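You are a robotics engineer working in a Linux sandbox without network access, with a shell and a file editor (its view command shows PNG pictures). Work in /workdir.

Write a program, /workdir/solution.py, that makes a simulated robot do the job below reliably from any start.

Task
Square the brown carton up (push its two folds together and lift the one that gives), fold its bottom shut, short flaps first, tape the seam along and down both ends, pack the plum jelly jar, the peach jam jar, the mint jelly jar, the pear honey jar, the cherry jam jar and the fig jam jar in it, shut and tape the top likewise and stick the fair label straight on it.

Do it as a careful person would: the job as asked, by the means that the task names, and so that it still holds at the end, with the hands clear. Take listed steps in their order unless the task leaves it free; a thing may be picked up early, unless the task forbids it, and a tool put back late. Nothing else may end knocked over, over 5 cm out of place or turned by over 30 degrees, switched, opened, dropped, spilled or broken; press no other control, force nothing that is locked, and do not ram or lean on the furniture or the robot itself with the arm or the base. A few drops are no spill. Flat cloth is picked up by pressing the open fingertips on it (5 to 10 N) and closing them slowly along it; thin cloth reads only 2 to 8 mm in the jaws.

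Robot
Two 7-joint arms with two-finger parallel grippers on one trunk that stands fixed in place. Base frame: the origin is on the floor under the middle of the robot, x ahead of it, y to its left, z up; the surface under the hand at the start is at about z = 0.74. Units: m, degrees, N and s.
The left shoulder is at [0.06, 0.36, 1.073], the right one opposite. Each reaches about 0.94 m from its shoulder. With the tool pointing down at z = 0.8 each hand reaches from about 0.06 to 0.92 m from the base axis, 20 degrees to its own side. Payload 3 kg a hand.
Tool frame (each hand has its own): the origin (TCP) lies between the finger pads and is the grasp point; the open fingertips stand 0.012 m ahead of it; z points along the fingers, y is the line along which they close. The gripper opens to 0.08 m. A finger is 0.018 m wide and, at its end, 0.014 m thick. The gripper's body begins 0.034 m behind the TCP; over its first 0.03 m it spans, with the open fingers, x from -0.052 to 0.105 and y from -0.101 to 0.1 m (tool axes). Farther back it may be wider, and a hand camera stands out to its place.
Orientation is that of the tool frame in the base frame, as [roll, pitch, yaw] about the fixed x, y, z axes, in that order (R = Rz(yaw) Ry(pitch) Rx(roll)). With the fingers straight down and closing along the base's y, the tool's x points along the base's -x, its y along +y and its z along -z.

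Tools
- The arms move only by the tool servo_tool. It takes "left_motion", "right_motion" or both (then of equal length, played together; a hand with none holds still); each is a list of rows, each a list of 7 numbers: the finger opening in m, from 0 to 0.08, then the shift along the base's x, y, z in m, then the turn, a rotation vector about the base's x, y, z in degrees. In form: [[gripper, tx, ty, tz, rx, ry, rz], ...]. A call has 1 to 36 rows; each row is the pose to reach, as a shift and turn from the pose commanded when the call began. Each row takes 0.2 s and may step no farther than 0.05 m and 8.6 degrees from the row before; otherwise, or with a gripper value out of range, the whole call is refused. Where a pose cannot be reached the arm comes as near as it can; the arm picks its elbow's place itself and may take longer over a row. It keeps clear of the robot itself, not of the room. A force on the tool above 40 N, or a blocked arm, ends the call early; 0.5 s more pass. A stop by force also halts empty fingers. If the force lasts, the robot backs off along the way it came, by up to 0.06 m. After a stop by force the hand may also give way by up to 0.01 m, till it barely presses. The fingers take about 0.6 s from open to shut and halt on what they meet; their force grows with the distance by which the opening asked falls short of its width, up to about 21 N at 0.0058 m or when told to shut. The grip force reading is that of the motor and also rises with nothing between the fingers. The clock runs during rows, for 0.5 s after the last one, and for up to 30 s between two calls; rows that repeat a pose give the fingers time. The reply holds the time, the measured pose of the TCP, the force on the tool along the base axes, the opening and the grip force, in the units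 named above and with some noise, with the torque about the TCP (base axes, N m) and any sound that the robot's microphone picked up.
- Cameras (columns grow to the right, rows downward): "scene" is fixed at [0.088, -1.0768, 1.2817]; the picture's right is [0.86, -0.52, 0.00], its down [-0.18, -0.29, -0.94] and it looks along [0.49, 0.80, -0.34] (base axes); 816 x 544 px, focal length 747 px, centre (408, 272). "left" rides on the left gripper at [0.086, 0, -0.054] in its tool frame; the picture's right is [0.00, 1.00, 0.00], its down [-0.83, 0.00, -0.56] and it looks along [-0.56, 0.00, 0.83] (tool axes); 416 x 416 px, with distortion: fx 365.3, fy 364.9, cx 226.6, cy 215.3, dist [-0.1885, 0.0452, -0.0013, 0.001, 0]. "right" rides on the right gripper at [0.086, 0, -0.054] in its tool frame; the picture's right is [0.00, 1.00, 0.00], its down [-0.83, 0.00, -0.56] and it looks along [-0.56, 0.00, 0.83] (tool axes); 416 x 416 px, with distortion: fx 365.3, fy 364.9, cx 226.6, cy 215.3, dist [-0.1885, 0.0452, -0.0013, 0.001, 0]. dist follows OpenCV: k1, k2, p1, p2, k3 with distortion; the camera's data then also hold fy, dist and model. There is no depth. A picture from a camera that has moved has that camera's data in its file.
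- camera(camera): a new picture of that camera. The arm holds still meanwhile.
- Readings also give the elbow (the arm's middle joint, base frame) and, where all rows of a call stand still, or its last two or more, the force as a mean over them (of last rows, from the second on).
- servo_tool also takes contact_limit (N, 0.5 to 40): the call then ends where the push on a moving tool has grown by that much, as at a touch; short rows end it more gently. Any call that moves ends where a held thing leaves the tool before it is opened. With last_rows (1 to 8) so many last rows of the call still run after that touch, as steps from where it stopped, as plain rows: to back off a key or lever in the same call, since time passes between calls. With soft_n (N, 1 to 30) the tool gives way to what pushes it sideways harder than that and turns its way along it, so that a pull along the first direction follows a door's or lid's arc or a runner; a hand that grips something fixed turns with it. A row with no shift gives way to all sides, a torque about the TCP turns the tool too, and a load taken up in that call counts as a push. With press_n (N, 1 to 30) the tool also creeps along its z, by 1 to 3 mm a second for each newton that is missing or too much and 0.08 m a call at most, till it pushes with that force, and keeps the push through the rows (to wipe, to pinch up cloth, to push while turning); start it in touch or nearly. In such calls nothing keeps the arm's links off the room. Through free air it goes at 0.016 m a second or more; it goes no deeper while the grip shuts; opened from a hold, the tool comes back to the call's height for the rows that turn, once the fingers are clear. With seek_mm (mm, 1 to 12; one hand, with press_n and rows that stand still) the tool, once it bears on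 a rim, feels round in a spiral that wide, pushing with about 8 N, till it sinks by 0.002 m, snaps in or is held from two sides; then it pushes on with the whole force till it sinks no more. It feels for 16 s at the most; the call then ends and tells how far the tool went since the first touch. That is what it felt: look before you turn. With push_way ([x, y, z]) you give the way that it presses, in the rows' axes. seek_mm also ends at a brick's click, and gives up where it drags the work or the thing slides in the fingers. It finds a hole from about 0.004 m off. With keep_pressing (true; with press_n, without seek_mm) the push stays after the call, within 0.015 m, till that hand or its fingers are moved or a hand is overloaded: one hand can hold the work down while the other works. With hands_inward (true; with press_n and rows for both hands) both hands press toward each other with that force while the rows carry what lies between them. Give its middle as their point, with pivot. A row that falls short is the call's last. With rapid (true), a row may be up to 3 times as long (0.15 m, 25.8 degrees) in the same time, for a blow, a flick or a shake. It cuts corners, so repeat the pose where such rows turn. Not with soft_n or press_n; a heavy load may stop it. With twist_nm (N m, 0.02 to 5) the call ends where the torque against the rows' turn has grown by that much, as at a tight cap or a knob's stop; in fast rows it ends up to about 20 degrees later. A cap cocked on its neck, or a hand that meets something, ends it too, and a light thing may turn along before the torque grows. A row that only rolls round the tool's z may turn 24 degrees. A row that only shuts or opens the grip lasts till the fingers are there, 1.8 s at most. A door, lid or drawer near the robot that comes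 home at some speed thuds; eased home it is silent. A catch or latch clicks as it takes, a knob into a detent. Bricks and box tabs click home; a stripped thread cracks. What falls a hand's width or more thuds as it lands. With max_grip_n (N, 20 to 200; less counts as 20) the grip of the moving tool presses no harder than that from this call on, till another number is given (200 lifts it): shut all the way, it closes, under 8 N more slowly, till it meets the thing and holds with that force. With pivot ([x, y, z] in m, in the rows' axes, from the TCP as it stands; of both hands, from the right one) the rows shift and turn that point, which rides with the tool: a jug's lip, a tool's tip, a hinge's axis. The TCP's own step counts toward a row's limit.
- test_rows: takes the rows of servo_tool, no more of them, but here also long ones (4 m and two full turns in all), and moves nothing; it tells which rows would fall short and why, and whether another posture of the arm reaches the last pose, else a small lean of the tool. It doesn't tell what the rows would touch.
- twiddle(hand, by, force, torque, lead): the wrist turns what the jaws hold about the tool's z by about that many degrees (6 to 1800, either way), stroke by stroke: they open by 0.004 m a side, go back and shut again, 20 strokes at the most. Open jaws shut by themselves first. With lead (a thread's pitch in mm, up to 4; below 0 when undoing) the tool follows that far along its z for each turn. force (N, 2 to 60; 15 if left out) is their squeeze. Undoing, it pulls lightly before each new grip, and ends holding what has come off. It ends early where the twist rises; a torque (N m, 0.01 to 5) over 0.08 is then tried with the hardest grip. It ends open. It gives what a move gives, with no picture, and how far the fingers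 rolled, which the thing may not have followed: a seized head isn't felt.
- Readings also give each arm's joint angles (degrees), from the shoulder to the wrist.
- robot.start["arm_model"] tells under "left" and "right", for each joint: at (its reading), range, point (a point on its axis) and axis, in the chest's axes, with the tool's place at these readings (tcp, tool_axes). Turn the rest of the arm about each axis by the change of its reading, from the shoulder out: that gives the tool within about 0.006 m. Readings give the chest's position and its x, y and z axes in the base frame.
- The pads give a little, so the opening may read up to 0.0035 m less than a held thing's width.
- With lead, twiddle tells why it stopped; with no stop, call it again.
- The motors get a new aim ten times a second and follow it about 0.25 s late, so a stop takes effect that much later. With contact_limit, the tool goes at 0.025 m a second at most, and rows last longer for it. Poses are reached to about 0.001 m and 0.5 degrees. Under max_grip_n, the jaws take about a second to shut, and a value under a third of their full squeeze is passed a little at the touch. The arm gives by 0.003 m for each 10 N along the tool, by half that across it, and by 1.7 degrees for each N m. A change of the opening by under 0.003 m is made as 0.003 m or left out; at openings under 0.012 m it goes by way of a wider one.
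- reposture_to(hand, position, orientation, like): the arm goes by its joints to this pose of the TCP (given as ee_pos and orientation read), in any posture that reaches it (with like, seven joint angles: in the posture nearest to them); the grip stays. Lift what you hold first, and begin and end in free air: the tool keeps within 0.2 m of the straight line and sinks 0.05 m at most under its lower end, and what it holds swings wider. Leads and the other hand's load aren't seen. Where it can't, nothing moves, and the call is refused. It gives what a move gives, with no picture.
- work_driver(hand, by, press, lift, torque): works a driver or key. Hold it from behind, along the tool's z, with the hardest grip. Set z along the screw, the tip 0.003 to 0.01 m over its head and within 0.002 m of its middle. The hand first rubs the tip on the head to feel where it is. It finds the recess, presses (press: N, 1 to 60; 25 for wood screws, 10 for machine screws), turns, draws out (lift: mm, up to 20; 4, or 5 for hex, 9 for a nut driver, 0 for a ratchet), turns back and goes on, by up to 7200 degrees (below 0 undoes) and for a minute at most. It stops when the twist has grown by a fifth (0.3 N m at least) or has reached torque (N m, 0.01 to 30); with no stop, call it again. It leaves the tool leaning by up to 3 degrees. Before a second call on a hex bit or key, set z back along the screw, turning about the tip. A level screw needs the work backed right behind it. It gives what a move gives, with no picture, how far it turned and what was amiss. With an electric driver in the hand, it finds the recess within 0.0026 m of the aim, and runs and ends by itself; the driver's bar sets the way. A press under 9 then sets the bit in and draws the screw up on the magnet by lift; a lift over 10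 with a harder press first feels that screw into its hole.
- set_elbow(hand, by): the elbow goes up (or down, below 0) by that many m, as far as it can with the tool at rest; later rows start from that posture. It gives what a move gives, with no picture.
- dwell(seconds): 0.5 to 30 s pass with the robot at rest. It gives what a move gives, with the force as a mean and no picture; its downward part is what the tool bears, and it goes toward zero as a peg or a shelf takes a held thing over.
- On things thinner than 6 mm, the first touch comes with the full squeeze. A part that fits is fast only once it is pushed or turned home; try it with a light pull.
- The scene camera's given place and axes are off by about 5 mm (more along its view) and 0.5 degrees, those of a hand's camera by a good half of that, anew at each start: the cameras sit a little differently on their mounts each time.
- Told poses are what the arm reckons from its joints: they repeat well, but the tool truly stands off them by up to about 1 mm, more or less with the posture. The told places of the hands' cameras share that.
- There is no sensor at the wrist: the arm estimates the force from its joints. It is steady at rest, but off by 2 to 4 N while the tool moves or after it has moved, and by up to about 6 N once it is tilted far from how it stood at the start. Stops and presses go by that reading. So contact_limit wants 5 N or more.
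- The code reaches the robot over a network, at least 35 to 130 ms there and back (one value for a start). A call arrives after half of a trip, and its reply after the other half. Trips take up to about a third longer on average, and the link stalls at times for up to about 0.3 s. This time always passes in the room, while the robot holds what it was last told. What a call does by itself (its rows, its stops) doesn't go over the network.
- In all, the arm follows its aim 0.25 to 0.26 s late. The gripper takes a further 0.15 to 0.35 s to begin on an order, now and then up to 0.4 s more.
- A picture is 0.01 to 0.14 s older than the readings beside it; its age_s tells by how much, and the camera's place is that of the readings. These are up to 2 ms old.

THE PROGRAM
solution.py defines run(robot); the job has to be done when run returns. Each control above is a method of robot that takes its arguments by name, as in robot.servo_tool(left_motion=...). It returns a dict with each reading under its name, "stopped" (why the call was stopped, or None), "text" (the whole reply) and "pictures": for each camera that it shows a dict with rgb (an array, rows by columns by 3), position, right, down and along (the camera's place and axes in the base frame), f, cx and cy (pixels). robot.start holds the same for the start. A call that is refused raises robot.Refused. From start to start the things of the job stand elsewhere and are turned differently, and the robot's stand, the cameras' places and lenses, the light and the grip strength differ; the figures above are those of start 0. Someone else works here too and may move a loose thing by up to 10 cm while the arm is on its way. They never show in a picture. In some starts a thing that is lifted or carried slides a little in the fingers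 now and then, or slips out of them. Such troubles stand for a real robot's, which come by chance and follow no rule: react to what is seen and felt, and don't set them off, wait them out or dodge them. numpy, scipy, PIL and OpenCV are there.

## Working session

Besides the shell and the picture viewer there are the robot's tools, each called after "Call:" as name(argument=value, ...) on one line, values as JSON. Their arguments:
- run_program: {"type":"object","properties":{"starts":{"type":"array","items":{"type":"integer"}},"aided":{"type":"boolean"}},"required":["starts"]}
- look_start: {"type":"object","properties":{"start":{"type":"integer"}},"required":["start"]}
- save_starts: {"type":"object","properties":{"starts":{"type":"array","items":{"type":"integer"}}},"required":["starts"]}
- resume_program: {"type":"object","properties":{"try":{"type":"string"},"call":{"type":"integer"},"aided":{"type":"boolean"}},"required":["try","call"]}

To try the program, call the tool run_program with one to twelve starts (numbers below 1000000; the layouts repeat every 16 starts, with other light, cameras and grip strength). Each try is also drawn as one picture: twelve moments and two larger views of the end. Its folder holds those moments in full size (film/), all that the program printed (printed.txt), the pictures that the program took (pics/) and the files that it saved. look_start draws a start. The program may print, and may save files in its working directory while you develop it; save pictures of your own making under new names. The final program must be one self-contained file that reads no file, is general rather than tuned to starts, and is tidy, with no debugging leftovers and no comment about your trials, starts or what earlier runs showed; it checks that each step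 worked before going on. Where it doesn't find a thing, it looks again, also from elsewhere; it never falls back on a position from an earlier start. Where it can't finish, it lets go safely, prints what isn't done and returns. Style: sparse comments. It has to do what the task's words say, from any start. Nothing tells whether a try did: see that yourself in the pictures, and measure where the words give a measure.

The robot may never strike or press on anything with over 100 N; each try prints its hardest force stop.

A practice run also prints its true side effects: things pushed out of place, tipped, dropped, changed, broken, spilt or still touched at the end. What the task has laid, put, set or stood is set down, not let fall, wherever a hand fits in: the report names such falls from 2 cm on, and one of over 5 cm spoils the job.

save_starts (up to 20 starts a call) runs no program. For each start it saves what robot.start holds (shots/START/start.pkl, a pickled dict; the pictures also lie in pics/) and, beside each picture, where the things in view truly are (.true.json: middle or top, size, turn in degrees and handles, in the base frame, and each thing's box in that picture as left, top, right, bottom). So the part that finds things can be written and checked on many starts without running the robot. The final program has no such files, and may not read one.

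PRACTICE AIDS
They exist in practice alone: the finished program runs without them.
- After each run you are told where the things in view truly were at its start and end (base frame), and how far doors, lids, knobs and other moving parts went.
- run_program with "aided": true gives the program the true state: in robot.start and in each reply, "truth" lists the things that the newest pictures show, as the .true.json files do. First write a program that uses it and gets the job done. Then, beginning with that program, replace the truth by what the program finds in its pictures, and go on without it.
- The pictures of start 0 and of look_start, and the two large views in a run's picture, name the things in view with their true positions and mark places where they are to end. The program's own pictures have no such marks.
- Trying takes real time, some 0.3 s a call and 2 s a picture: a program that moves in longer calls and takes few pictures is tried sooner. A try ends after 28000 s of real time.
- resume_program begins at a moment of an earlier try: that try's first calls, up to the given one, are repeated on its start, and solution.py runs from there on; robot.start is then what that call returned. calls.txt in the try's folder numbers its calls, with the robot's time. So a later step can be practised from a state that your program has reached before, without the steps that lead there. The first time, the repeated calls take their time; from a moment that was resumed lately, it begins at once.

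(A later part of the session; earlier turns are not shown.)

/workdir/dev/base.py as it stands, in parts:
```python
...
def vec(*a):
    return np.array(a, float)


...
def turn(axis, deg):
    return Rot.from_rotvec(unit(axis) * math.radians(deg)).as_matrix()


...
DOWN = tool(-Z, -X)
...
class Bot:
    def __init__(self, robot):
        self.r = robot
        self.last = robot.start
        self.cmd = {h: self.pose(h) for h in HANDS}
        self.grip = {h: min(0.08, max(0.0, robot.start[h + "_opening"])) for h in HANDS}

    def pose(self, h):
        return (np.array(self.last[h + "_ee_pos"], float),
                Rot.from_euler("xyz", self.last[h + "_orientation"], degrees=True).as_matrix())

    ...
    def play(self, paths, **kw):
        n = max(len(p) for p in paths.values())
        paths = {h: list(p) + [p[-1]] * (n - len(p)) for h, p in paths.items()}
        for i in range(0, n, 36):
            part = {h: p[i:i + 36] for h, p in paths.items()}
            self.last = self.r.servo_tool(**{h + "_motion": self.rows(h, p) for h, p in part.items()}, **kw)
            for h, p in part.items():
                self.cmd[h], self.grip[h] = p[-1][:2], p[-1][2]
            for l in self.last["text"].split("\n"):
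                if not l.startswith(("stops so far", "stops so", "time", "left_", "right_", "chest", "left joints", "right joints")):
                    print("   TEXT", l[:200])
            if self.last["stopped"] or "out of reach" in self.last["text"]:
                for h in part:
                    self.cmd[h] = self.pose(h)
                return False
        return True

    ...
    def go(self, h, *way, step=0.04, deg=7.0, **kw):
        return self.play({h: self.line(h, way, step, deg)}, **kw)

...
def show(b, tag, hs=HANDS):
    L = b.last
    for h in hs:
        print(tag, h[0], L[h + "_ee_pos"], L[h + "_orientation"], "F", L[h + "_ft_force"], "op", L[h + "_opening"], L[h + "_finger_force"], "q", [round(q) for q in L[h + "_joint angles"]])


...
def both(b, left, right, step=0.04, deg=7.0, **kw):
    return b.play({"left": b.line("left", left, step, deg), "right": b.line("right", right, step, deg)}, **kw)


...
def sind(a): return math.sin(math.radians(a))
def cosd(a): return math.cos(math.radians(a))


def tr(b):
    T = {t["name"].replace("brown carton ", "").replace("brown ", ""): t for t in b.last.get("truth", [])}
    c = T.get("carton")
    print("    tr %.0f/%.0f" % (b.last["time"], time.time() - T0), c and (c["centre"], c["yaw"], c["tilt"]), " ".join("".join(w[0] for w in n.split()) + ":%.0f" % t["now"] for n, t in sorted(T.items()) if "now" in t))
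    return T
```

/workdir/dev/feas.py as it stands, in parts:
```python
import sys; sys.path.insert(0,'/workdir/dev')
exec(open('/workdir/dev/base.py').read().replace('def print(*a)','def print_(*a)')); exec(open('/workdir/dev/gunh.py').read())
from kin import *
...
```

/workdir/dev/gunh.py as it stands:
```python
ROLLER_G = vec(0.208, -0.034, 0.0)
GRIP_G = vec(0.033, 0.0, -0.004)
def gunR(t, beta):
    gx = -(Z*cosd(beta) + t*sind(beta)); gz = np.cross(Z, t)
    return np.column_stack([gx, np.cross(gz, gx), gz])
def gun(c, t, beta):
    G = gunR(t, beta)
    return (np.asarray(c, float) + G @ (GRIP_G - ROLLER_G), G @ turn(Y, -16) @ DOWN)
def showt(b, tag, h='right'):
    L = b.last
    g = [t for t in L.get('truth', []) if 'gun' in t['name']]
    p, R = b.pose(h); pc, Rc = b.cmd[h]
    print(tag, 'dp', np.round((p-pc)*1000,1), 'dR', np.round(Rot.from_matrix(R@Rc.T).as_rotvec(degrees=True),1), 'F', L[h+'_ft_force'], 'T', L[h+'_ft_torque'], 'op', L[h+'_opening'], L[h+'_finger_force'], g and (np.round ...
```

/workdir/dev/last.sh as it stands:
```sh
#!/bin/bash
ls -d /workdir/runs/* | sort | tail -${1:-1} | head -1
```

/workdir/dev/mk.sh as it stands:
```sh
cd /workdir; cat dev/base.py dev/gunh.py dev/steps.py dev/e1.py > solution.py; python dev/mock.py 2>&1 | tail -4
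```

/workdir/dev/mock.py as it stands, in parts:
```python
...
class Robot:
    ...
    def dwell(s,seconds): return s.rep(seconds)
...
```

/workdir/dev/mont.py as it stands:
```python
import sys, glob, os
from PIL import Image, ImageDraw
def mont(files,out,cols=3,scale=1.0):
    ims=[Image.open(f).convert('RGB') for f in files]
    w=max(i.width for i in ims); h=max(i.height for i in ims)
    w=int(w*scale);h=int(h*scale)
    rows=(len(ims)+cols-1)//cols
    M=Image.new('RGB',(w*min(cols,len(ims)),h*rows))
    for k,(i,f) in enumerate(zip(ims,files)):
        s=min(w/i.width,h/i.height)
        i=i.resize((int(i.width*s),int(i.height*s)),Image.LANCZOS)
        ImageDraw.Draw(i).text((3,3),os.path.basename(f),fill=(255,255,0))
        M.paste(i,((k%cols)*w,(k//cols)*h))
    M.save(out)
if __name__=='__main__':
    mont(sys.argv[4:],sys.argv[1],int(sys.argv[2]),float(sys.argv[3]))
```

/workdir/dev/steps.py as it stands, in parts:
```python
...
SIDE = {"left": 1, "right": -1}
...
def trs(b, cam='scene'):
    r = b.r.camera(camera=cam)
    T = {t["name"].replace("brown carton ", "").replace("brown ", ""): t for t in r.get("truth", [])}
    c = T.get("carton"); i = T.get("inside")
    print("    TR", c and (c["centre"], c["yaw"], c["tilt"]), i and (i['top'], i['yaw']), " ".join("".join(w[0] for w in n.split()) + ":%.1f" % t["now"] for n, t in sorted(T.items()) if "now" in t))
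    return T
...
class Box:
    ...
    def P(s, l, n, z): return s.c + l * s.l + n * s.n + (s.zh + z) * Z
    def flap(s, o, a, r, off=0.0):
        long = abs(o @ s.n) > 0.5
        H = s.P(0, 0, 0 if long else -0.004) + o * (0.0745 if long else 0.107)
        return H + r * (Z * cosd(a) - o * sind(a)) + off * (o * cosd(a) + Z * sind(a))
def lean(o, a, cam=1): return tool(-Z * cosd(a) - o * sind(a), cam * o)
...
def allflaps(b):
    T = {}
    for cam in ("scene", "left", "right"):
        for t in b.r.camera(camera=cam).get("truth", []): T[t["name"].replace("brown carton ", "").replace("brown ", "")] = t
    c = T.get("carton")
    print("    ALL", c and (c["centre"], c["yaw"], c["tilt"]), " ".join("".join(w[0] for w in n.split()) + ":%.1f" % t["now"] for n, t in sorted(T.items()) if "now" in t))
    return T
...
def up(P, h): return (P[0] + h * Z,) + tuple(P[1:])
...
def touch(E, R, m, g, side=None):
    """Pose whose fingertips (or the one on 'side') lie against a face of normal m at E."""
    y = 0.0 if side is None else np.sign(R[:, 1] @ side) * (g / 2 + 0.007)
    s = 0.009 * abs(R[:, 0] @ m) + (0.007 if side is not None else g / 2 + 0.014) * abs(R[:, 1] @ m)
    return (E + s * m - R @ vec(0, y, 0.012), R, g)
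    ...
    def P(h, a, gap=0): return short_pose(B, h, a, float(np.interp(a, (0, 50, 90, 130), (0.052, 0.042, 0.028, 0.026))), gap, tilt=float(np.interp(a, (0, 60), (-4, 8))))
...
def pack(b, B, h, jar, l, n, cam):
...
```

View /workdir/v/m.png

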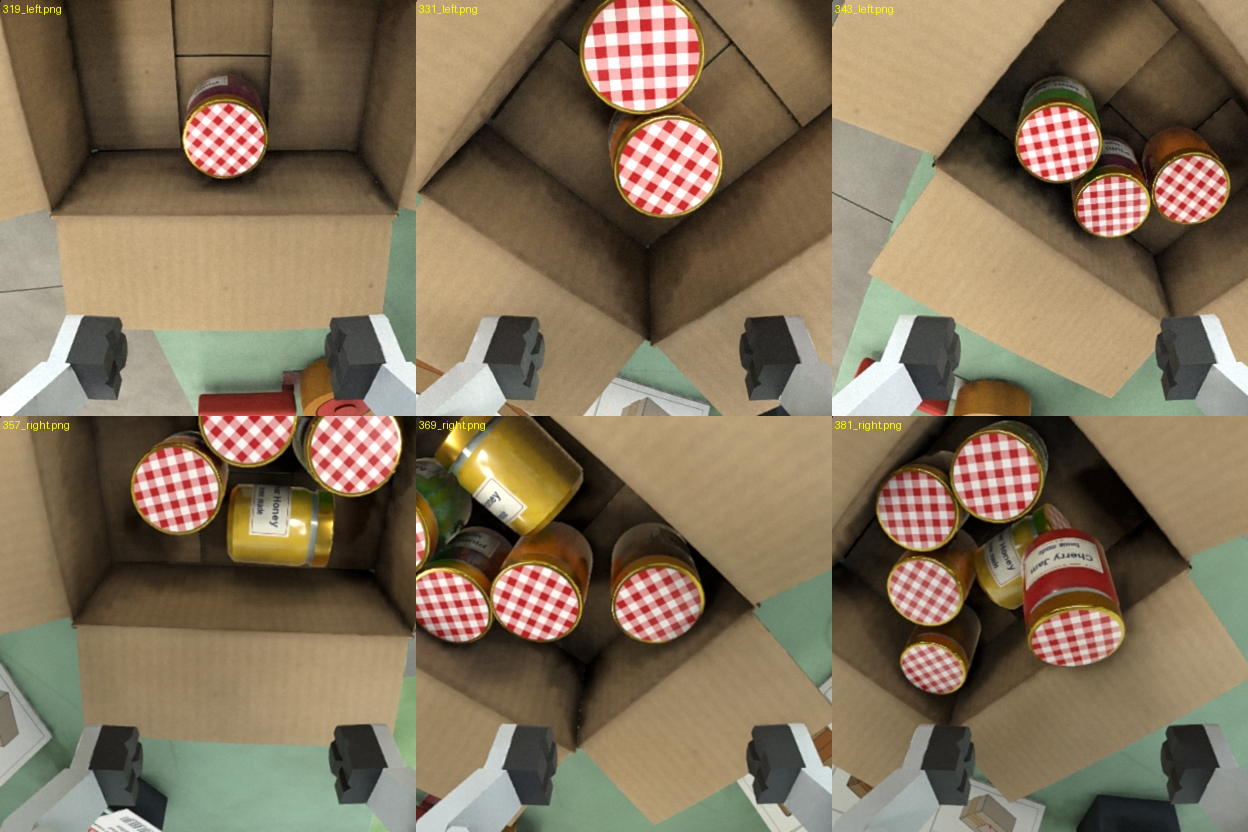

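```bash
cd /workdir
python - <<'E'
s=open('/workdir/dev/base.py').read()
s=s.replace("""                    self.cmd[h] = self.pose(h)
                return False""","""                    self.cmd[h] = self.pose(h)
                if self.strict and "contact_limit" not in kw: raise RuntimeError("short move")
                return False""").replace("        self.r = robot\n","        self.r = robot\n        self.strict = True\n")
open('/workdir/dev/base.py','w').write(s)
E
cat > dev/e1.py <<'E'
def run(robot):
    b = Bot(robot)
    B=Box((0.686,-0.089), -10.0, 0.833)
    b.go('left',(vec(0.68,0.1,0.96),),step=0.05)
    for jar,l,n,cam in (((0.681,0.52),0,0.038,90),((0.601,0.52),-0.056,-0.028,132)):
        pack(b,B,'left',jar,l,n,cam)
    b.go('left',(vec(0.6,0.35,1.05),DOWN),step=0.05)
    for jar,l,n,cam in (((0.746,-0.72),-0.056,0.028,228),((0.67,-0.72),0.056,0.028,132),((0.596,-0.72),0.056,-0.028,228)):
        pack(b,B,'right',jar,l,n,cam)
    b.go('right',(B.P(0.04,0,0.27),turn(Z,-10)@DOWN,0.08)); allflaps(b)
    robot.dwell(seconds=0.5)
E
sh dev/mk.sh; sed -n 243,258p runs/047_start0/calls.txt
```

```text
mock ok: calls 49 time 93
243 433.1 s servo_tool
244 436.4 s servo_tool
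245 437.6 s servo_tool
246 439.3 s servo_tool
247 443.7 s servo_tool
248 445.8 s servo_tool
249 447.4 s servo_tool
250 448.8 s servo_tool
251 450.2 s servo_tool
252 451.6 s servo_tool
253 451.7 s camera
254 451.8 s camera
255 452.1 s camera
256 456.0 s servo_tool
257 457.2 s servo_tool
258 459.0 s servo_tool
```

Call:
resume_program(try="047_start0", call=252, aided=true)

```text
start 0: the program ran to its end; ended at 559 s after 67 calls; force stops 0; side effects: none; picture: runs/048_start0/film.png
truly, at the start (base frame, m): brown carton middle [0.719, 0.002, 0.742], turned -93.0 degrees; plum jelly jar middle [0.672, 0.185, 0.772], turned -42.0 degrees; brown carton inside top [0.679, 0.004, 0.816], turned -93.0 degrees; peach jam jar middle [0.768, 0.168, 0.772], turned -33.0 degrees; mint jelly jar middle [0.875, 0.124, 0.772], turned -79.0 degrees; pear honey jar middle [0.666, -0.368, 0.772], turned -82.0 degrees; cherry jam jar middle [0.765, -0.307, 0.772], turned -82.0 degrees; fig jam jar middle [0.758, -0.384, 0.772], turned -98.0 degrees; fair label middle [0.89, 0.277, 0.815], turned -66.0 degrees; brown carton right bottom flap middle [0.632, -0.171, 0.744], turned to -0.0 degrees (shut 90.0, open 0.0); brown carton back bottom flap middle [0.63, -0.139, 0.751], turned to 0.0 degrees (shut 90.0, open 0.0); brown carton left bottom flap middle [0.642, 0.039, 0.748], turned to 0.0 degrees (shut 90.0, open 0.0); brown carton right wall middle [0.711, -0.175, 0.744], turned to 2.0 degrees (shut 90.0, open 0.0); brown carton left wall middle [0.72, 0.035, 0.748], turned to 2.0 degrees (shut 90.0, open 0.0); brown carton back wall middle [0.712, -0.142, 0.751], turned to 178.0 degrees (shut 90.0, open 0.0); label feeder middle [0.92, 0.29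, 0.777], turned -66.0 degrees
truly, at the end (base frame, m): brown carton middle [0.673, -0.163, 0.787], turned 170.0 degrees; plum jelly jar middle [0.68, -0.127, 0.776], turned -142.0 degrees; brown carton inside top [0.686, -0.09, 0.748], turned 170.0 degrees; peach jam jar middle [0.693, -0.051, 0.776], turned -133.0 degrees; mint jelly jar middle [0.626, -0.106, 0.78], turned -137.0 degrees; pear honey jar middle [0.636, -0.053, 0.78], turned -44.0 degrees; cherry jam jar middle [0.737, -0.127, 0.78], turned -44.0 degrees; fig jam jar middle [0.746, -0.074, 0.78], turned 139.0 degrees; fair label middle [0.89, 0.277, 0.815], turned -66.0 degrees; brown carton left top flap middle [0.823, -0.114, 0.847], turned to -61.2 degrees (shut 90.0, open 0.0); brown carton front top flap middle [0.667, -0.196, 0.847], turned to -67.2 degrees (shut 90.0, open 0.0); brown carton back top flap middle [0.704, 0.017, 0.847], turned to -67.6 degrees (shut 90.0, open 0.0); brown carton right top flap middle [0.548, -0.065, 0.846], turned to -63.1 degrees (shut 90.0, open 0.0); brown carton left wall middle [0.791, -0.108, 0.787], turned to 89.2 degrees (shut 90.0, open 0.0); brown carton back wall middle [0.698, -0.016, 0.787], turned to 90.8 degrees (shut 90.0, open 0.0); brown carton right wall middle [0.58, -0.071, 0.787], turned to 89.2 degrees (shut 90.0, open 0.0)
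truly, parts that move: brown carton right bottom flap turns from 90 (shut) to 0 (open) degrees: -0 at the start, -0 to 90.4 on the way, 90 at the end; brown carton back bottom flap turns from 90 (shut) to 0 (open) degrees: 0 at the start, 0 to 90.3 on the way, 90.3 at the end; brown carton left bottom flap turns from 90 (shut) to 0 (open) degrees: 0 at the start, 0 to 90.6 on the way, 90 at the end; brown carton right wall turns from 90 (shut) to 0 (open) degrees: 2 at the start, 2 to 89.2 on the way, 89.2 at the end; brown carton left wall turns from 90 (shut) to 0 (open) degrees: 2 at the start, 2 to 89.2 on the way, 89.2 at the end; brown carton back wall turns from 90 (shut) to 0 (open) degrees: 178 at the start, 90.8 to 178 on the way, 90.8 at the end; brown carton front top flap turns from 90 (shut) to 0 (open) degrees: -67.2 at the start, -67.2 to -67.2 on the way, -67.2 at the end; brown carton left top flap turns from 90 (shut) to 0 (open) degrees: -61.3 at the start, -61.3 to -61.2 on the way, -61.2 at the end
```

```bash
cd /workdir && grep -E '^(over|down|   jars|   TEXT)' runs/048_start0/log.txt | cut -c1-330; tail -2 runs/048_start0/calls.txt; python dev/mont.py v/m.png 2 1.2 $(ls runs/048_start0/pics/*right.png | tail -1) $(ls runs/048_start0/pics/*scene.png | tail -1)
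```

```text
over l [0.6924, -0.0508, 0.9541] [-179.7, -0.1, 79.7] F [0.8, 1.7, -1.5] op 0.0508 21.3 q [9, 52, 38, 67, -31, 71, -54]
down l [0.6925, -0.0514, 0.8059] [-179.7, -0.1, 79.8] F [-0.3, 0.2, 0.0] op 0.0508 21.0 q [11, 63, 34, 68, -36, 59, -52]
   jars [('plum', [0.0005, -0.0375, 0.776], 0), ('peach', [0.0003, 0.0386, 0.776], 0)] [0.673, -0.162, 0.787] 170.0
over l [0.6257, -0.1056, 0.9545] [-179.8, -0.1, 121.9] F [0.0, 0.8, -0.5] op 0.0508 21.2 q [14, 46, 37, 76, -28, 67, -5]
down l [0.6257, -0.1062, 0.8092] [-179.8, -0.1, 121.8] F [-1.3, 0.6, -0.6] op 0.0508 21.1 q [16, 58, 33, 77, -34, 55, -2]
   jars [('plum', [0.0005, -0.0375, 0.776], 0), ('peach', [0.0003, 0.0386, 0.776], 0), ('mint', [-0.0561, -0.0272, 0.78], 0)] [0.673, -0.162, 0.787] 170.0
over r [0.6351, -0.0525, 0.9544] [-180.0, 0.1, -141.7] F [0.1, -1.2, -2.9] op 0.0512 20.9 q [22, 25, 6, 102, -3, 53, -8]
down r [0.6353, -0.053, 0.8097] [179.9, 0.2, -141.7] F [1.0, -0.6, -1.2] op 0.0512 20.8 q [23, 39, 6, 103, -5, 38, -7]
   jars [('peach', [0.0003, 0.0386, 0.776], 0), ('mint', [-0.0561, -0.0272, 0.78], 0), ('pear', [-0.0555, 0.0268, 0.78], 0), ('plum', [0.0005, -0.0375, 0.776], 0)] [0.673, -0.162, 0.787] 170.0
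over r [0.7453, -0.0715, 0.9546] [179.9, 0.0, 122.7] F [-0.5, -1.1, -2.6] op 0.0517 21.1 q [31, 42, -11, 73, 8, 65, 76]
down r [0.7458, -0.0723, 0.8105] [-180.0, 0.1, 122.2] F [0.4, -0.4, 1.0] op 0.0514 21.0 q [30, 54, -10, 75, 10, 52, 76]
   jars [('plum', [0.0005, -0.0375, 0.776], 0), ('peach', [0.0003, 0.0386, 0.776], 0), ('mint', [-0.0561, -0.0272, 0.78], 0), ('pear', [-0.0555, 0.0268, 0.78], 0), ('fig', [0.0563, 0.0262, 0.78], 0)] [0.673, -0.162, 0.787] 170.0
over r [0.7359, -0.129, 0.955] [-180.0, 0.3, -141.7] F [1.0, -0.5, -3.0] op 0.0512 20.7 q [18, 36, 1, 84, 0, 60, -19]
down r [0.7357, -0.127, 0.8095] [-180.0, 0.2, -141.7] F [0.0, 0.1, 0.7] op 0.0512 21.5 q [18, 48, 1, 85, -1, 46, -19]
   jars [('plum', [0.0007, -0.0385, 0.776], 0), ('peach', [0.0003, 0.0386, 0.776], 0), ('mint', [-0.0561, -0.0272, 0.78], 0), ('pear', [-0.0555, 0.0268, 0.78], 0), ('cherry', [0.0568, -0.0286, 0.78], 0), ('fig', [0.0565, 0.0252, 0.78], 0)] [0.673, -0.163, 0.787] 170.0
318 557.9 s camera
319 559.0 s dwell
```

View /workdir/v/m.png

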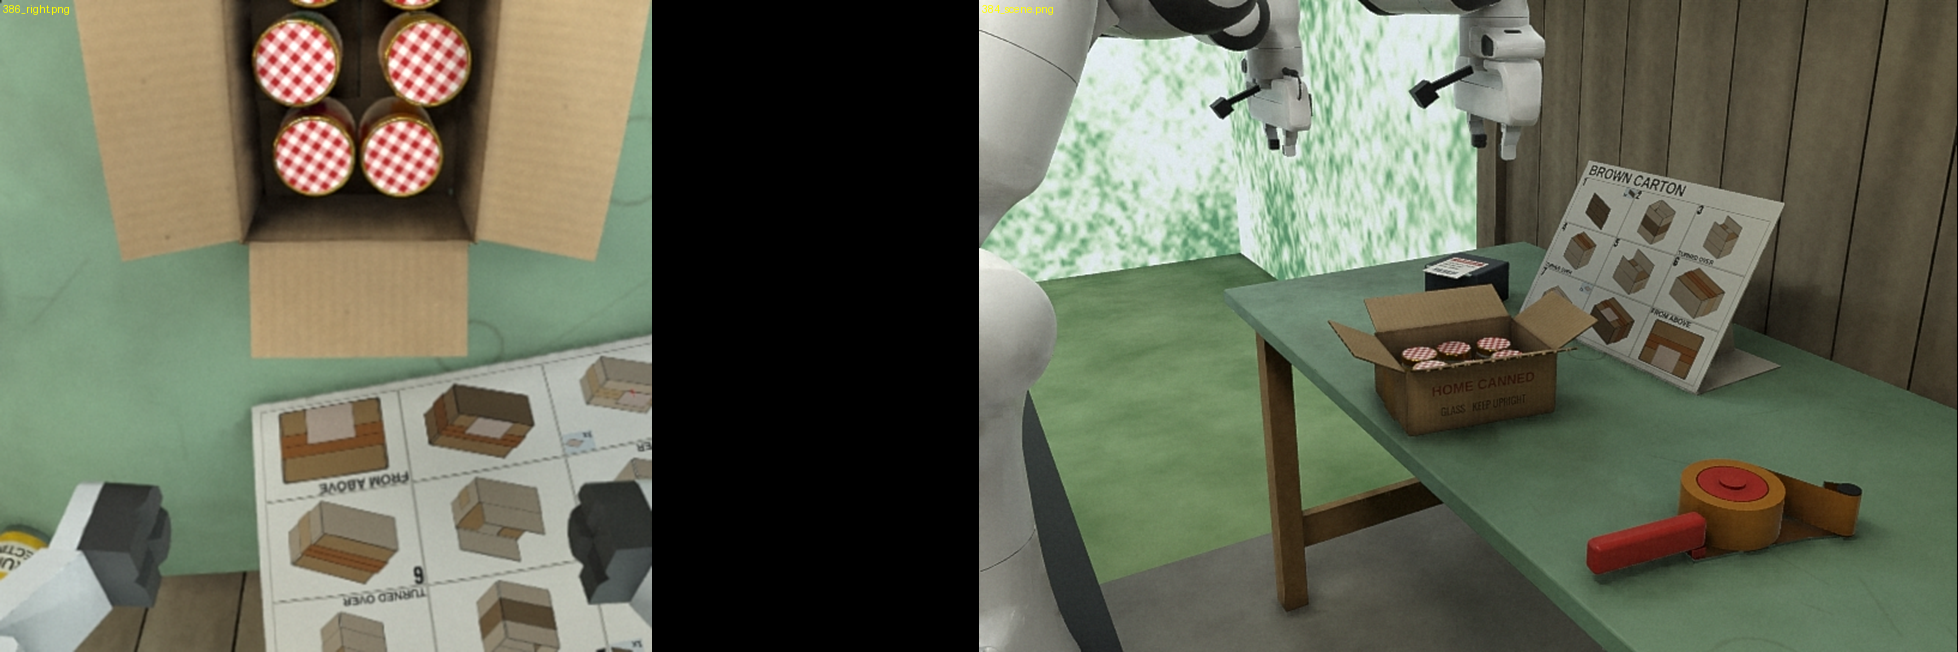

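```bash
cd /workdir
cat >> dev/steps.py <<'E'
def pull_pose(B, h, a, gap=0.0, n=0.0, la=5, g=0.08):
    s = SIDE[h]; o = -s * B.l; R = lean(s * B.n, la)
    if s < 0: R = turn(B.n, float(np.interp(a, (-60, 20), (-6, 0)))) @ R
    if a < 0: return touch(B.flap(o, a, 0.074, 0.00175) + 0.013 * R[:, 2] + gap * o + s * n * B.n, R, o, g, o)
    return touch(B.flap(o, a, 0.061, 0.00175 + gap) + s * n * B.n, R, o * cosd(a) + Z * sind(a), g, o)
def pull_short(b, B, h, hold=7):
    P = lambda a, gap=0.0: pull_pose(B, h, a, gap)
    b.go(h, up(P(-63, 0.012), 0.09), step=0.05, deg=8.5); b.go(h, P(-63, 0.012), step=0.02); show(b, 'beside', [h])
    a0 = -63
    for a in (-40, -20, 0, 30, 60, 90, 100):
        b.go(h, *[P(k) for k in np.linspace(a0, a, 4)[1:]], step=0.015); show(b, 'a%d' % a, [h]); tr(b); a0 = a
    b.last = b.r.dwell(seconds=hold); show(b, 'held', [h]); tr(b)
    b.go(h, *[P(k) for k in (85, 70, 55, 40)], up(P(40), 0.08)); trs(b)
E
cat > dev/e1.py <<'E'
def run(robot):
    b = Bot(robot)
    B=Box((0.686,-0.0895), -10.0, 0.833)
    pull_short(b,B,'right')
    b.go('right',(B.P(0,-0.25,0.2),lean(-B.n,10)),step=0.05); trs(b)
    pull_short(b,B,'left')
    b.last=robot.dwell(seconds=3); trs(b)
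    robot.dwell(seconds=0.5)
E
sh dev/mk.sh
```

```text
mock ok: calls 25 time 49
```

Call:
resume_program(try="048_start0", call=319, aided=true)

```text
start 0: the program ran to its end; ended at 611 s after 29 calls; force stops 0; side effects: none; picture: runs/049_start0/film.png
truly, at the start (base frame, m): brown carton middle [0.719, 0.002, 0.742], turned -93.0 degrees; plum jelly jar middle [0.672, 0.185, 0.772], turned -42.0 degrees; brown carton inside top [0.679, 0.004, 0.816], turned -93.0 degrees; peach jam jar middle [0.768, 0.168, 0.772], turned -33.0 degrees; mint jelly jar middle [0.875, 0.124, 0.772], turned -79.0 degrees; pear honey jar middle [0.666, -0.368, 0.772], turned -82.0 degrees; cherry jam jar middle [0.765, -0.307, 0.772], turned -82.0 degrees; fig jam jar middle [0.758, -0.384, 0.772], turned -98.0 degrees; fair label middle [0.89, 0.277, 0.815], turned -66.0 degrees; brown carton right bottom flap middle [0.632, -0.171, 0.744], turned to -0.0 degrees (shut 90.0, open 0.0); brown carton back bottom flap middle [0.63, -0.139, 0.751], turned to 0.0 degrees (shut 90.0, open 0.0); brown carton left bottom flap middle [0.642, 0.039, 0.748], turned to 0.0 degrees (shut 90.0, open 0.0); brown carton right wall middle [0.711, -0.175, 0.744], turned to 2.0 degrees (shut 90.0, open 0.0); brown carton left wall middle [0.72, 0.035, 0.748], turned to 2.0 degrees (shut 90.0, open 0.0); brown carton back wall middle [0.712, -0.142, 0.751], turned to 178.0 degrees (shut 90.0, open 0.0); label feeder middle [0.92, 0.29, 0.777], turned -66.0 degrees
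truly, at the end (base frame, m): brown carton middle [0.691, -0.167, 0.787], turned 169.0 degrees; plum jelly jar middle [0.698, -0.131, 0.776], turned -142.0 degrees; brown carton inside top [0.705, -0.094, 0.748], turned 169.0 degrees; peach jam jar middle [0.711, -0.056, 0.776], turned -134.0 degrees; mint jelly jar middle [0.644, -0.11, 0.78], turned -137.0 degrees; pear honey jar middle [0.655, -0.057, 0.78], turned -44.0 degrees; cherry jam jar middle [0.754, -0.133, 0.78], turned -45.0 degrees; fig jam jar middle [0.765, -0.079, 0.78], turned 141.0 degrees; fair label middle [0.89, 0.277, 0.815], turned -66.0 degrees; brown carton right top flap middle [0.628, -0.08, 0.85], turned to 55.0 degrees (shut 90.0, open 0.0); brown carton back top flap middle [0.723, 0.013, 0.847], turned to -67.5 degrees (shut 90.0, open 0.0); brown carton left top flap middle [0.779, -0.108, 0.85], turned to 56.0 degrees (shut 90.0, open 0.0); brown carton front top flap middle [0.685, -0.201, 0.847], turned to -67.2 degrees (shut 90.0, open 0.0); brown carton right wall middle [0.599, -0.074, 0.787], turned to 89.2 degrees (shut 90.0, open 0.0); brown carton back wall middle [0.716, -0.021, 0.787], turned to 90.8 degrees (shut 90.0, open 0.0); brown carton right bottom flap middle [0.635, -0.081, 0.746], turned to 89.8 degrees (shut 90.0, open 0.0)
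truly, parts that move: brown carton right bottom flap turns from 90 (shut) to 0 (open) degrees: -0 at the start, -0 to 90.4 on the way, 89.8 at the end; brown carton back bottom flap turns from 90 (shut) to 0 (open) degrees: 0 at the start, 0 to 90.3 on the way, 90.2 at the end; brown carton left bottom flap turns from 90 (shut) to 0 (open) degrees: 0 at the start, 0 to 90.6 on the way, 89.9 at the end; brown carton right wall turns from 90 (shut) to 0 (open) degrees: 2 at the start, 2 to 89.2 on the way, 89.2 at the end; brown carton left wall turns from 90 (shut) to 0 (open) degrees: 2 at the start, 2 to 89.2 on the way, 89.2 at the end; brown carton back wall turns from 90 (shut) to 0 (open) degrees: 178 at the start, 90.8 to 178 on the way, 90.8 at the end; brown carton front top flap turns from 90 (shut) to 0 (open) degrees: -67.2 at the start, -67.2 to -67.2 on the way, -67.2 at the end; brown carton left top flap turns from 90 (shut) to 0 (open) degrees: -61.2 at the start, -61.2 to 99.4 on the way, 56 at the end
```

```bash
cd /workdir && D=$(sh dev/last.sh); cut -c1-200 $D/log.txt; tail -3 $D/calls.txt
```

```text
beside r [0.8301, -0.115, 0.855] [-173.7, 4.8, -99.5] F [0.3, -0.4, -0.7] op 0.08 0.0 q [12, 61, 9, 58, -7, 54, -60]
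a-40 r [0.8009, -0.1103, 0.8793] [-175.0, 5.0, -99.7] F [2.8, -1.5, 0.0] op 0.08 0.1 q [13, 52, 8, 70, -5, 52, -60]
    tr 564/164 ([0.673, -0.163, 0.787], 170.0, 90) bbf:90 btf:-68 bw:91 fbf:90 ftf:-67 lbf:90 ltf:-42 lw:89
a-20 r [0.7792, -0.1058, 0.8939] [-177.0, 4.8, -99.9] F [2.4, -0.9, -1.1] op 0.08 0.0 q [13, 48, 8, 75, -4, 53, -59]
    tr 565/168 ([0.673, -0.163, 0.787], 170.0, 90) bbf:90 btf:-68 bw:91 fbf:90 ftf:-67 lbf:90 ltf:-21 lw:89
a0 r [0.7534, -0.1032, 0.9] [-178.1, 4.8, -99.8] F [2.0, -0.7, -0.4] op 0.08 0.0 q [13, 43, 9, 82, -4, 52, -59]
    tr 566/171 ([0.673, -0.163, 0.787], 170.0, 90) bbf:90 btf:-68 bw:91 fbf:90 ftf:-67 lbf:90 ltf:-0 lw:89
a30 r [0.7217, -0.097, 0.8984] [-179.5, 4.8, -100.0] F [3.0, -0.6, 0.7] op 0.08 0.0 q [13, 38, 10, 90, -3, 49, -58]
    tr 567/174 ([0.673, -0.163, 0.787], 170.0, 90) bbf:90 btf:-68 bw:91 fbf:90 ftf:-67 lbf:90 ltf:29 lw:89
a60 r [0.6961, -0.0927, 0.8768] [-179.7, 5.0, -100.0] F [3.4, -0.2, 2.4] op 0.08 0.0 q [13, 37, 10, 96, -3, 44, -57]
    tr 568/177 ([0.673, -0.163, 0.787], 170.0, 90) bbf:90 btf:-68 bw:91 fbf:90 ftf:-67 lbf:90 ltf:60 lw:89
a90 r [0.6851, -0.0908, 0.8436] [-179.7, 4.9, -100.0] F [1.2, -0.7, 4.4] op 0.08 0.0 q [14, 39, 10, 99, -4, 40, -56]
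    tr 570/180 ([0.673, -0.163, 0.787], 170.0, 90) bbf:90 btf:-68 bw:91 fbf:90 ftf:-67 lbf:90 ltf:90 rbf:90
a100 r [0.6854, -0.0911, 0.8346] [-179.6, 5.0, -100.0] F [0.5, -0.6, 3.8] op 0.08 0.1 q [14, 40, 10, 99, -4, 39, -56]
    tr 571/184 ([0.673, -0.163, 0.787], 170.0, 90) bbf:90 btf:-68 bw:91 fbf:90 ftf:-67 lbf:90 ltf:99 rbf:90
held r [0.6854, -0.0911, 0.8344] [-179.6, 5.0, -100.0] F [0.8, -0.4, 3.6] op 0.08 0.0 q [14, 40, 10, 99, -4, 39, -56]
    tr 579/201 ([0.673, -0.163, 0.787], 170.0, 90) bbf:90 btf:-68 bw:91 fbf:90 ftf:-67 lbf:90 ltf:99 rbf:90
    TR ([0.673, -0.163, 0.787], 170.0, 90) ([0.686, -0.09, 0.748], 170.0) btf:-67.6 bw:90.8 ftf:-67.2 ltf:56.0 lw:89.2 rtf:-63.1 rw:89.2
    TR ([0.673, -0.163, 0.787], 170.0, 90) ([0.686, -0.09, 0.748], 170.0) fbf:90.2 ftf:-67.2 ltf:56.0 lw:89.2 rtf:-63.1 rw:89.2
beside l [0.5426, -0.0639, 0.8599] [-180.0, 4.6, 80.2] F [0.1, 1.2, 2.1] op 0.0798 0.0 q [4, 39, 39, 107, -30, 42, -41]
a-40 l [0.571, -0.0693, 0.8837] [-179.8, 4.6, 80.2] F [-1.7, 1.2, 0.8] op 0.08 0.0 q [4, 40, 40, 101, -28, 48, -44]
    tr 590/217 ([0.675, -0.164, 0.787], 170.0, 90) bbf:90 btf:-68 bw:91 ftf:-67 rbf:90 rtf:-43 rw:89
a-20 l [0.5933, -0.0725, 0.8971] [-179.9, 4.6, 80.2] F [-1.5, 1.3, 1.8] op 0.08 0.4 q [5, 42, 39, 95, -27, 51, -46]
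    tr 591/220 ([0.675, -0.164, 0.787], 170.0, 90) btf:-68 bw:91 ftf:-67 ltf:56 rbf:90 rtf:-22 rw:89
a0 l [0.6182, -0.0758, 0.9015] [-179.9, 4.6, 80.2] F [-0.9, 1.1, 1.3] op 0.08 0.5 q [7, 45, 38, 89, -27, 54, -48]
    tr 592/223 ([0.675, -0.164, 0.787], 170.0, 90) btf:-68 bw:91 ftf:-67 ltf:56 rbf:90 rtf:-2 rw:89
a30 l [0.6502, -0.0817, 0.8976] [-179.9, 4.6, 80.2] F [-1.1, 0.6, 1.1] op 0.08 0.2 q [9, 50, 37, 79, -28, 58, -50]
    tr 593/226 ([0.675, -0.164, 0.787], 170.0, 90) btf:-68 bw:91 ftf:-67 ltf:56 rbf:90 rtf:29 rw:89
a60 l [0.6763, -0.0859, 0.8769] [-179.8, 4.6, 80.2] F [-0.5, 1.6, 2.5] op 0.08 0.1 q [12, 56, 35, 70, -28, 60, -52]
    tr 594/229 ([0.675, -0.164, 0.787], 170.0, 90) bbf:90 btf:-68 bw:91 ftf:-67 ltf:56 rtf:59 rw:89
a90 l [0.6861, -0.0894, 0.8459] [-180.0, 4.6, 80.2] F [-4.9, 3.4, 6.7] op 0.0777 0.0 q [14, 61, 34, 66, -29, 59, -53]
    tr 596/232 ([0.69, -0.167, 0.787], 169.0, 90) bbf:90 btf:-68 bw:91 ftf:-67 ltf:79 rtf:88 rw:89
a100 l [0.6861, -0.0894, 0.8375] [-179.9, 4.6, 80.2] F [-5.9, 2.0, 7.0] op 0.0762 0.1 q [14, 62, 33, 65, -29, 59, -53]
    tr 597/236 ([0.691, -0.167, 0.787], 169.0, 90) bbf:90 bw:91 fbf:90 ltf:86 rbf:90 rtf:98 rw:89
held l [0.6859, -0.0894, 0.8371] [-179.9, 4.6, 80.2] F [-5.8, 1.9, 6.2] op 0.0762 0.0 q [14, 62, 33, 66, -29, 59, -53]
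    tr 604/255 ([0.691, -0.167, 0.787], 169.0, 90) bbf:90 bw:91 fbf:90 ltf:87 rbf:90 rtf:100 rw:89
    TR ([0.691, -0.167, 0.787], 169.0, 90) ([0.705, -0.094, 0.748], 169.0) btf:-67.5 bw:90.8 ftf:-67.2 ltf:56.0 rbf:89.8 rtf:55.0 rw:89.2
    TR ([0.691, -0.167, 0.787], 169.0, 90) ([0.705, -0.094, 0.748], 169.0) btf:-67.5 bw:90.8 ftf:-67.2 ltf:56.0 rbf:89.8 rtf:55.0 rw:89.2
346 610.1 s dwell
347 610.2 s camera
348 611.4 s dwell
```

```bash
cd /workdir
cat >> dev/steps.py <<'E'
def long_pull(B, h, a, gap=0.0, la=24, g=0.06):
    o = SIDE[h] * B.n; R = lean(o, la)
    if a < -la: return touch(B.flap(o, a, 0.074, 0.00175) + 0.016 * R[:, 2] + gap * R[:, 0], R, R[:, 0], g)
    return touch(B.flap(o, a, 0.058, 0.00175 + gap), R, o * cosd(a) + Z * sind(a), g)
def close_top(b, B):
    def P(h, a, gap=0.0): return pull_pose(B, h, a, gap, 0.048, 15, 0.08 if h == 'left' else 0.045)
    def run(f, **kw): return both(b, f('left'), f('right'), **kw)
    run(lambda h: [up(P(h, -63, 0.012), 0.12)], step=0.05, deg=8.5); run(lambda h: [P(h, -63, 0.012)], step=0.02); show(b, 'beside')
    for a0, a in ((-63, -20), (-20, 10), (10, 40)):
        run(lambda h: [P(h, k) for k in np.linspace(a0, a, 5)[1:]], step=0.015); show(b, 'a%d' % a); tr(b)
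    b.go('right', *[P('right', k) for k in np.linspace(40, 97, 7)[1:]]); show(b, 'far'); tr(b)
    b.go('left', *[P('left', k) for k in np.linspace(40, 98, 7)[1:]]); show(b, 'near'); tr(b)
    p, R, g = P('right', 97)
    b.go('right', (p + 0.03 * Z - 0.012 * B.n,), (p + 0.09 * Z - 0.08 * B.n,), up(long_pull(B, 'right', -67, 0.014), 0.08), long_pull(B, 'right', -67, 0.014)); show(b, 'long'); trs(b)
    for a0, a in ((-67, -24), (-24, 10), (10, 40), (40, 65)):
        b.go('right', *[long_pull(B, 'right', k) for k in np.linspace(a0, a, 5)[1:]], step=0.015); show(b, 'a%d' % a); tr(b)
    p = b.cmd['left'][0]
    b.go('left', (p + 0.03 * Z + 0.012 * B.n,), (p + 0.09 * Z + 0.08 * B.n,), up(long_pull(B, 'left', -67, 0.014), 0.08), long_pull(B, 'left', -67, 0.014)); trs(b)
    b.go('right', *[long_pull(B, 'right', k) for k in (75, 85, 90)], long_pull(B, 'right', 90, -0.002), step=0.015); show(b, 'shut'); tr(b)
    for a0, a in ((-67, -24), (-24, 10), (10, 50), (50, 88)):
        b.go('left', *[long_pull(B, 'left', k, la=24 if k < 40 else 24 + (k - 40) * 0.15) for k in np.linspace(a0, a, 5)[1:]], step=0.015); show(b, 'a%d' % a); tr(b)
    b.last = b.r.dwell(seconds=6); show(b, 'held'); tr(b)
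    run(lambda h: [long_pull(B, h, k, la=31 if h == 'left' else 24) for k in (75, 60, 45)] + [up(long_pull(B, h, 45, 0.02), 0.06)]); allflaps(b)
E
cat > dev/e1.py <<'E'
def run(robot):
    b = Bot(robot)
    B=Box((0.686,-0.0895), -10.0, 0.833)
    close_top(b,B)
    robot.dwell(seconds=0.5)
E
sh dev/mk.sh
```

```text
mock ok: calls 21 time 38
```

Call:
resume_program(try="048_start0", call=319, aided=true)

```text
start 0: the program ran to its end; ended at 598 s after 26 calls; force stops 0; side effects: none; picture: runs/050_start0/film.png
truly, at the start (base frame, m): brown carton middle [0.719, 0.002, 0.742], turned -93.0 degrees; plum jelly jar middle [0.672, 0.185, 0.772], turned -42.0 degrees; brown carton inside top [0.679, 0.004, 0.816], turned -93.0 degrees; peach jam jar middle [0.768, 0.168, 0.772], turned -33.0 degrees; mint jelly jar middle [0.875, 0.124, 0.772], turned -79.0 degrees; pear honey jar middle [0.666, -0.368, 0.772], turned -82.0 degrees; cherry jam jar middle [0.765, -0.307, 0.772], turned -82.0 degrees; fig jam jar middle [0.758, -0.384, 0.772], turned -98.0 degrees; fair label middle [0.89, 0.277, 0.815], turned -66.0 degrees; brown carton right bottom flap middle [0.632, -0.171, 0.744], turned to -0.0 degrees (shut 90.0, open 0.0); brown carton back bottom flap middle [0.63, -0.139, 0.751], turned to 0.0 degrees (shut 90.0, open 0.0); brown carton left bottom flap middle [0.642, 0.039, 0.748], turned to 0.0 degrees (shut 90.0, open 0.0); brown carton right wall middle [0.711, -0.175, 0.744], turned to 2.0 degrees (shut 90.0, open 0.0); brown carton left wall middle [0.72, 0.035, 0.748], turned to 2.0 degrees (shut 90.0, open 0.0); brown carton back wall middle [0.712, -0.142, 0.751], turned to 178.0 degrees (shut 90.0, open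 0.0); label feeder middle [0.92, 0.29, 0.777], turned -66.0 degrees
truly, at the end (base frame, m): brown carton middle [0.673, -0.163, 0.787], turned 170.0 degrees; fair label middle [0.89, 0.277, 0.815], turned -66.0 degrees; brown carton back top flap middle [0.694, -0.037, 0.864], turned to 34.3 degrees (shut 90.0, open 0.0); brown carton front top flap middle [0.678, -0.139, 0.861], turned to 41.8 degrees (shut 90.0, open 0.0); brown carton left top flap middle [0.754, -0.102, 0.831], turned to 86.7 degrees (shut 90.0, open 0.0); brown carton right top flap middle [0.617, -0.077, 0.832], turned to 86.0 degrees (shut 90.0, open 0.0); brown carton back wall middle [0.698, -0.016, 0.787], turned to 90.8 degrees (shut 90.0, open 0.0); brown carton left wall middle [0.791, -0.108, 0.787], turned to 89.2 degrees (shut 90.0, open 0.0); brown carton right wall middle [0.581, -0.071, 0.787], turned to 89.2 degrees (shut 90.0, open 0.0); leaflet middle [1.07, -0.03, 0.873], turned -87.0 degrees; red tape gun middle [0.731, -0.515, 0.769], turned -8.0 degrees; label feeder middle [0.92, 0.29, 0.777], turned -66.0 degrees
truly, parts that move: brown carton right bottom flap turns from 90 (shut) to 0 (open) degrees: -0 at the start, -0 to 90 on the way, 90 at the end; brown carton back bottom flap turns from 90 (shut) to 0 (open) degrees: 0 at the start, 0 to 90.3 on the way, 90.2 at the end; brown carton left bottom flap turns from 90 (shut) to 0 (open) degrees: 0 at the start, 0 to 90 on the way, 89.9 at the end; brown carton right wall turns from 90 (shut) to 0 (open) degrees: 2 at the start, 2 to 89.2 on the way, 89.2 at the end; brown carton left wall turns from 90 (shut) to 0 (open) degrees: 2 at the start, 2 to 89.2 on the way, 89.2 at the end; brown carton back wall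 turns from 90 (shut) to 0 (open) degrees: 178 at the start, 90.8 to 178 on the way, 90.8 at the end; brown carton left top flap turns from 90 (shut) to 0 (open) degrees: -61.2 at the start, -74.6 to 97.4 on the way, 86.7 at the end; brown carton front top flap turns from 90 (shut) to 0 (open) degrees: -67.2 at the start, -67.2 to 90 on the way, 41.8 at the end
```

```bash
cd /workdir && D=$(sh dev/last.sh); cut -c1-200 $D/log.txt | sed 's/ q \[.*//; s/ [bflr]bf:[0-9.]*//g; s/ [blr]w:[0-9.]*//g'; tail -3 $D/calls.txt
```

```text
beside l [0.5511, -0.0174, 0.8601] [-179.6, 14.7, 80.2] F [0.5, 0.0, -0.4] op 0.0798 0.0
beside r [0.8389, -0.1656, 0.8577] [-173.4, 14.8, -98.4] F [1.1, -1.3, 2.2] op 0.0449 0.0
a-20 l [0.6025, -0.0257, 0.8966] [-179.5, 14.7, 80.3] F [-0.2, 2.1, 1.3] op 0.08 0.1
a-20 r [0.7875, -0.1567, 0.8945] [-176.7, 15.0, -99.1] F [2.7, -0.5, -0.4] op 0.0454 1.1
    tr 564/12 ([0.673, -0.163, 0.787], 170.0, 90) btf:-68 ftf:-67 ltf:-20 rtf:-19
a10 l [0.6375, -0.0283, 0.9027] [-179.6, 14.7, 80.3] F [-0.5, 2.2, 1.3] op 0.08 0.3
a10 r [0.7519, -0.153, 0.9013] [-178.7, 14.9, -99.6] F [3.8, -1.1, 0.1] op 0.0451 0.6
    tr 565/16 ([0.673, -0.163, 0.787], 170.0, 90) btf:-68 ftf:-67 ltf:10 rtf:10
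a40 l [0.6686, -0.0341, 0.8928] [-179.5, 14.7, 80.3] F [-1.2, 1.8, 1.7] op 0.08 0.3
a40 r [0.7212, -0.1481, 0.8929] [-179.8, 14.9, -99.9] F [3.2, -0.8, 0.1] op 0.0454 1.2
    tr 567/19 ([0.673, -0.163, 0.787], 170.0, 90) btf:-68 ftf:-67 ltf:40 rtf:41
far l [0.6684, -0.0341, 0.8928] [-179.6, 14.7, 80.3] F [-0.7, 1.6, 0.6] op 0.0798 0.1
far r [0.6949, -0.144, 0.8412] [179.7, 14.9, -99.8] F [5.1, -3.7, 8.3] op 0.0454 0.4
    tr 569/24 ([0.673, -0.163, 0.787], 170.0, 90) btf:-68 ftf:-67 ltf:94 rtf:55
near l [0.6964, -0.0389, 0.8388] [-179.5, 14.7, 80.3] F [-2.4, 0.7, 5.1] op 0.08 0.1
near r [0.6931, -0.1432, 0.838] [-179.8, 14.9, -99.9] F [2.5, -0.6, 2.6] op 0.0454 1.3
    tr 570/28 ([0.673, -0.163, 0.787], 170.0, 90) btf:-68 ftf:-67 ltf:97 rtf:96
long l [0.6964, -0.0389, 0.8392] [-179.7, 14.7, 80.3] F [-2.3, 0.2, 5.6] op 0.0798 0.2
long r [0.6578, -0.2497, 0.8476] [-179.7, 23.9, -99.7] F [0.1, -1.8, 1.2] op 0.0601 0.0
    TR ([0.673, -0.163, 0.787], 170.0, 90) ([0.686, -0.09, 0.748], 170.0) btf:-67.6 ftf:-67.2 ltf:96.5 rtf:95.3
a-24 l [0.6964, -0.0389, 0.839] [-179.6, 14.7, 80.3] F [-0.9, -0.3, 4.9] op 0.0798 0.3
a-24 r [0.6663, -0.2007, 0.8927] [-179.9, 23.8, -99.9] F [0.4, -3.2, -0.5] op 0.0598 0.2
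    tr 574/39 ([0.673, -0.163, 0.787], 170.0, 90) btf:-68 ftf:-24 ltf:97 rtf:96
a10 l [0.6965, -0.0389, 0.839] [-179.7, 14.7, 80.3] F [-1.8, -0.2, 5.4] op 0.0798 0.2
a10 r [0.6723, -0.1672, 0.9029] [-179.8, 23.8, -99.9] F [0.5, -4.2, 0.3] op 0.0601 0.1
    tr 576/43 ([0.673, -0.163, 0.787], 170.0, 90) btf:-68 ftf:9 ltf:97 rtf:96
a40 l [0.6965, -0.0389, 0.8389] [-179.7, 14.7, 80.3] F [-1.6, -0.1, 5.1] op 0.0798 0.5
a40 r [0.6782, -0.1364, 0.8923] [-179.8, 23.8, -100.0] F [-0.6, -4.8, 1.2] op 0.0601 0.3
    tr 577/47 ([0.673, -0.163, 0.787], 170.0, 90) btf:-68 ftf:39 ltf:97 rtf:96
a65 l [0.6965, -0.0389, 0.8389] [-179.7, 14.7, 80.3] F [-1.4, -0.4, 4.8] op 0.0798 0.4
a65 r [0.6813, -0.118, 0.871] [-179.8, 23.8, -99.8] F [-1.2, -3.7, 3.4] op 0.0601 0.1
    tr 579/51 ([0.673, -0.163, 0.787], 170.0, 90) btf:-68 ftf:64 ltf:97 rtf:96
    TR ([0.673, -0.163, 0.787], 170.0, 90) ([0.687, -0.09, 0.748], 170.0) btf:-67.6 ftf:64.4 ltf:88.3 rtf:87.6
shut l [0.7148, 0.071, 0.8477] [-179.8, 23.8, 80.0] F [-0.1, 1.9, -0.8] op 0.0598 0.2
shut r [0.6826, -0.1121, 0.8495] [-179.9, 23.7, -99.7] F [0.7, -4.4, 6.6] op 0.0601 0.0
    tr 582/62 ([0.673, -0.163, 0.787], 170.0, 90) btf:-68 ftf:90 ltf:90 rtf:90
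a-24 l [0.7059, 0.0214, 0.8925] [-179.8, 23.8, 80.0] F [0.8, 3.2, -0.7] op 0.0601 0.6
a-24 r [0.6826, -0.1119, 0.8495] [-179.9, 23.7, -99.7] F [1.2, -3.5, 6.3] op 0.0601 0.2
    tr 584/66 ([0.673, -0.163, 0.787], 170.0, 90) btf:-24 ftf:90 ltf:90 rtf:90
a10 l [0.7003, -0.0118, 0.9023] [-179.8, 23.8, 80.0] F [1.5, 4.0, 1.6] op 0.0598 0.0
a10 r [0.6826, -0.1119, 0.8495] [-179.9, 23.7, -99.7] F [1.3, -3.4, 6.4] op 0.0601 0.1
    tr 586/70 ([0.673, -0.163, 0.787], 170.0, 90) btf:10 ftf:90 ltf:90 rtf:90
a50 l [0.6928, -0.0512, 0.8851] [-179.9, 24.9, 80.0] F [1.1, 4.2, 2.6] op 0.0598 0.1
a50 r [0.6826, -0.1118, 0.8495] [-179.9, 23.7, -99.7] F [1.1, -3.6, 6.8] op 0.0601 0.1
    tr 587/73 ([0.673, -0.163, 0.787], 170.0, 90) btf:49 ftf:90 ltf:90 rtf:90
a88 l [0.6911, -0.0656, 0.8553] [179.9, 31.1, 79.8] F [-1.4, 5.1, 8.3] op 0.0598 0.4
a88 r [0.6825, -0.1117, 0.8495] [-179.9, 23.9, -99.8] F [0.3, -5.0, 7.2] op 0.0598 0.0
    tr 588/76 ([0.673, -0.163, 0.787], 170.0, 90) btf:84 ftf:90 ltf:90 rtf:90
held l [0.6912, -0.0657, 0.8549] [179.9, 31.1, 79.8] F [-1.6, 5.4, 8.1] op 0.0598 0.1
held r [0.6825, -0.1117, 0.8495] [-179.9, 23.9, -99.8] F [1.6, -4.1, 6.0] op 0.0598 0.0
    tr 595/92 ([0.673, -0.163, 0.787], 170.0, 90) btf:84 ftf:90 ltf:90 rtf:90
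    ALL ([0.673, -0.163, 0.787], 170.0, 90) btf:34.3 ftf:41.8 ltf:86.7 rtf:86.0
343 597.2 s camera
344 597.3 s camera
345 598.4 s dwell
```

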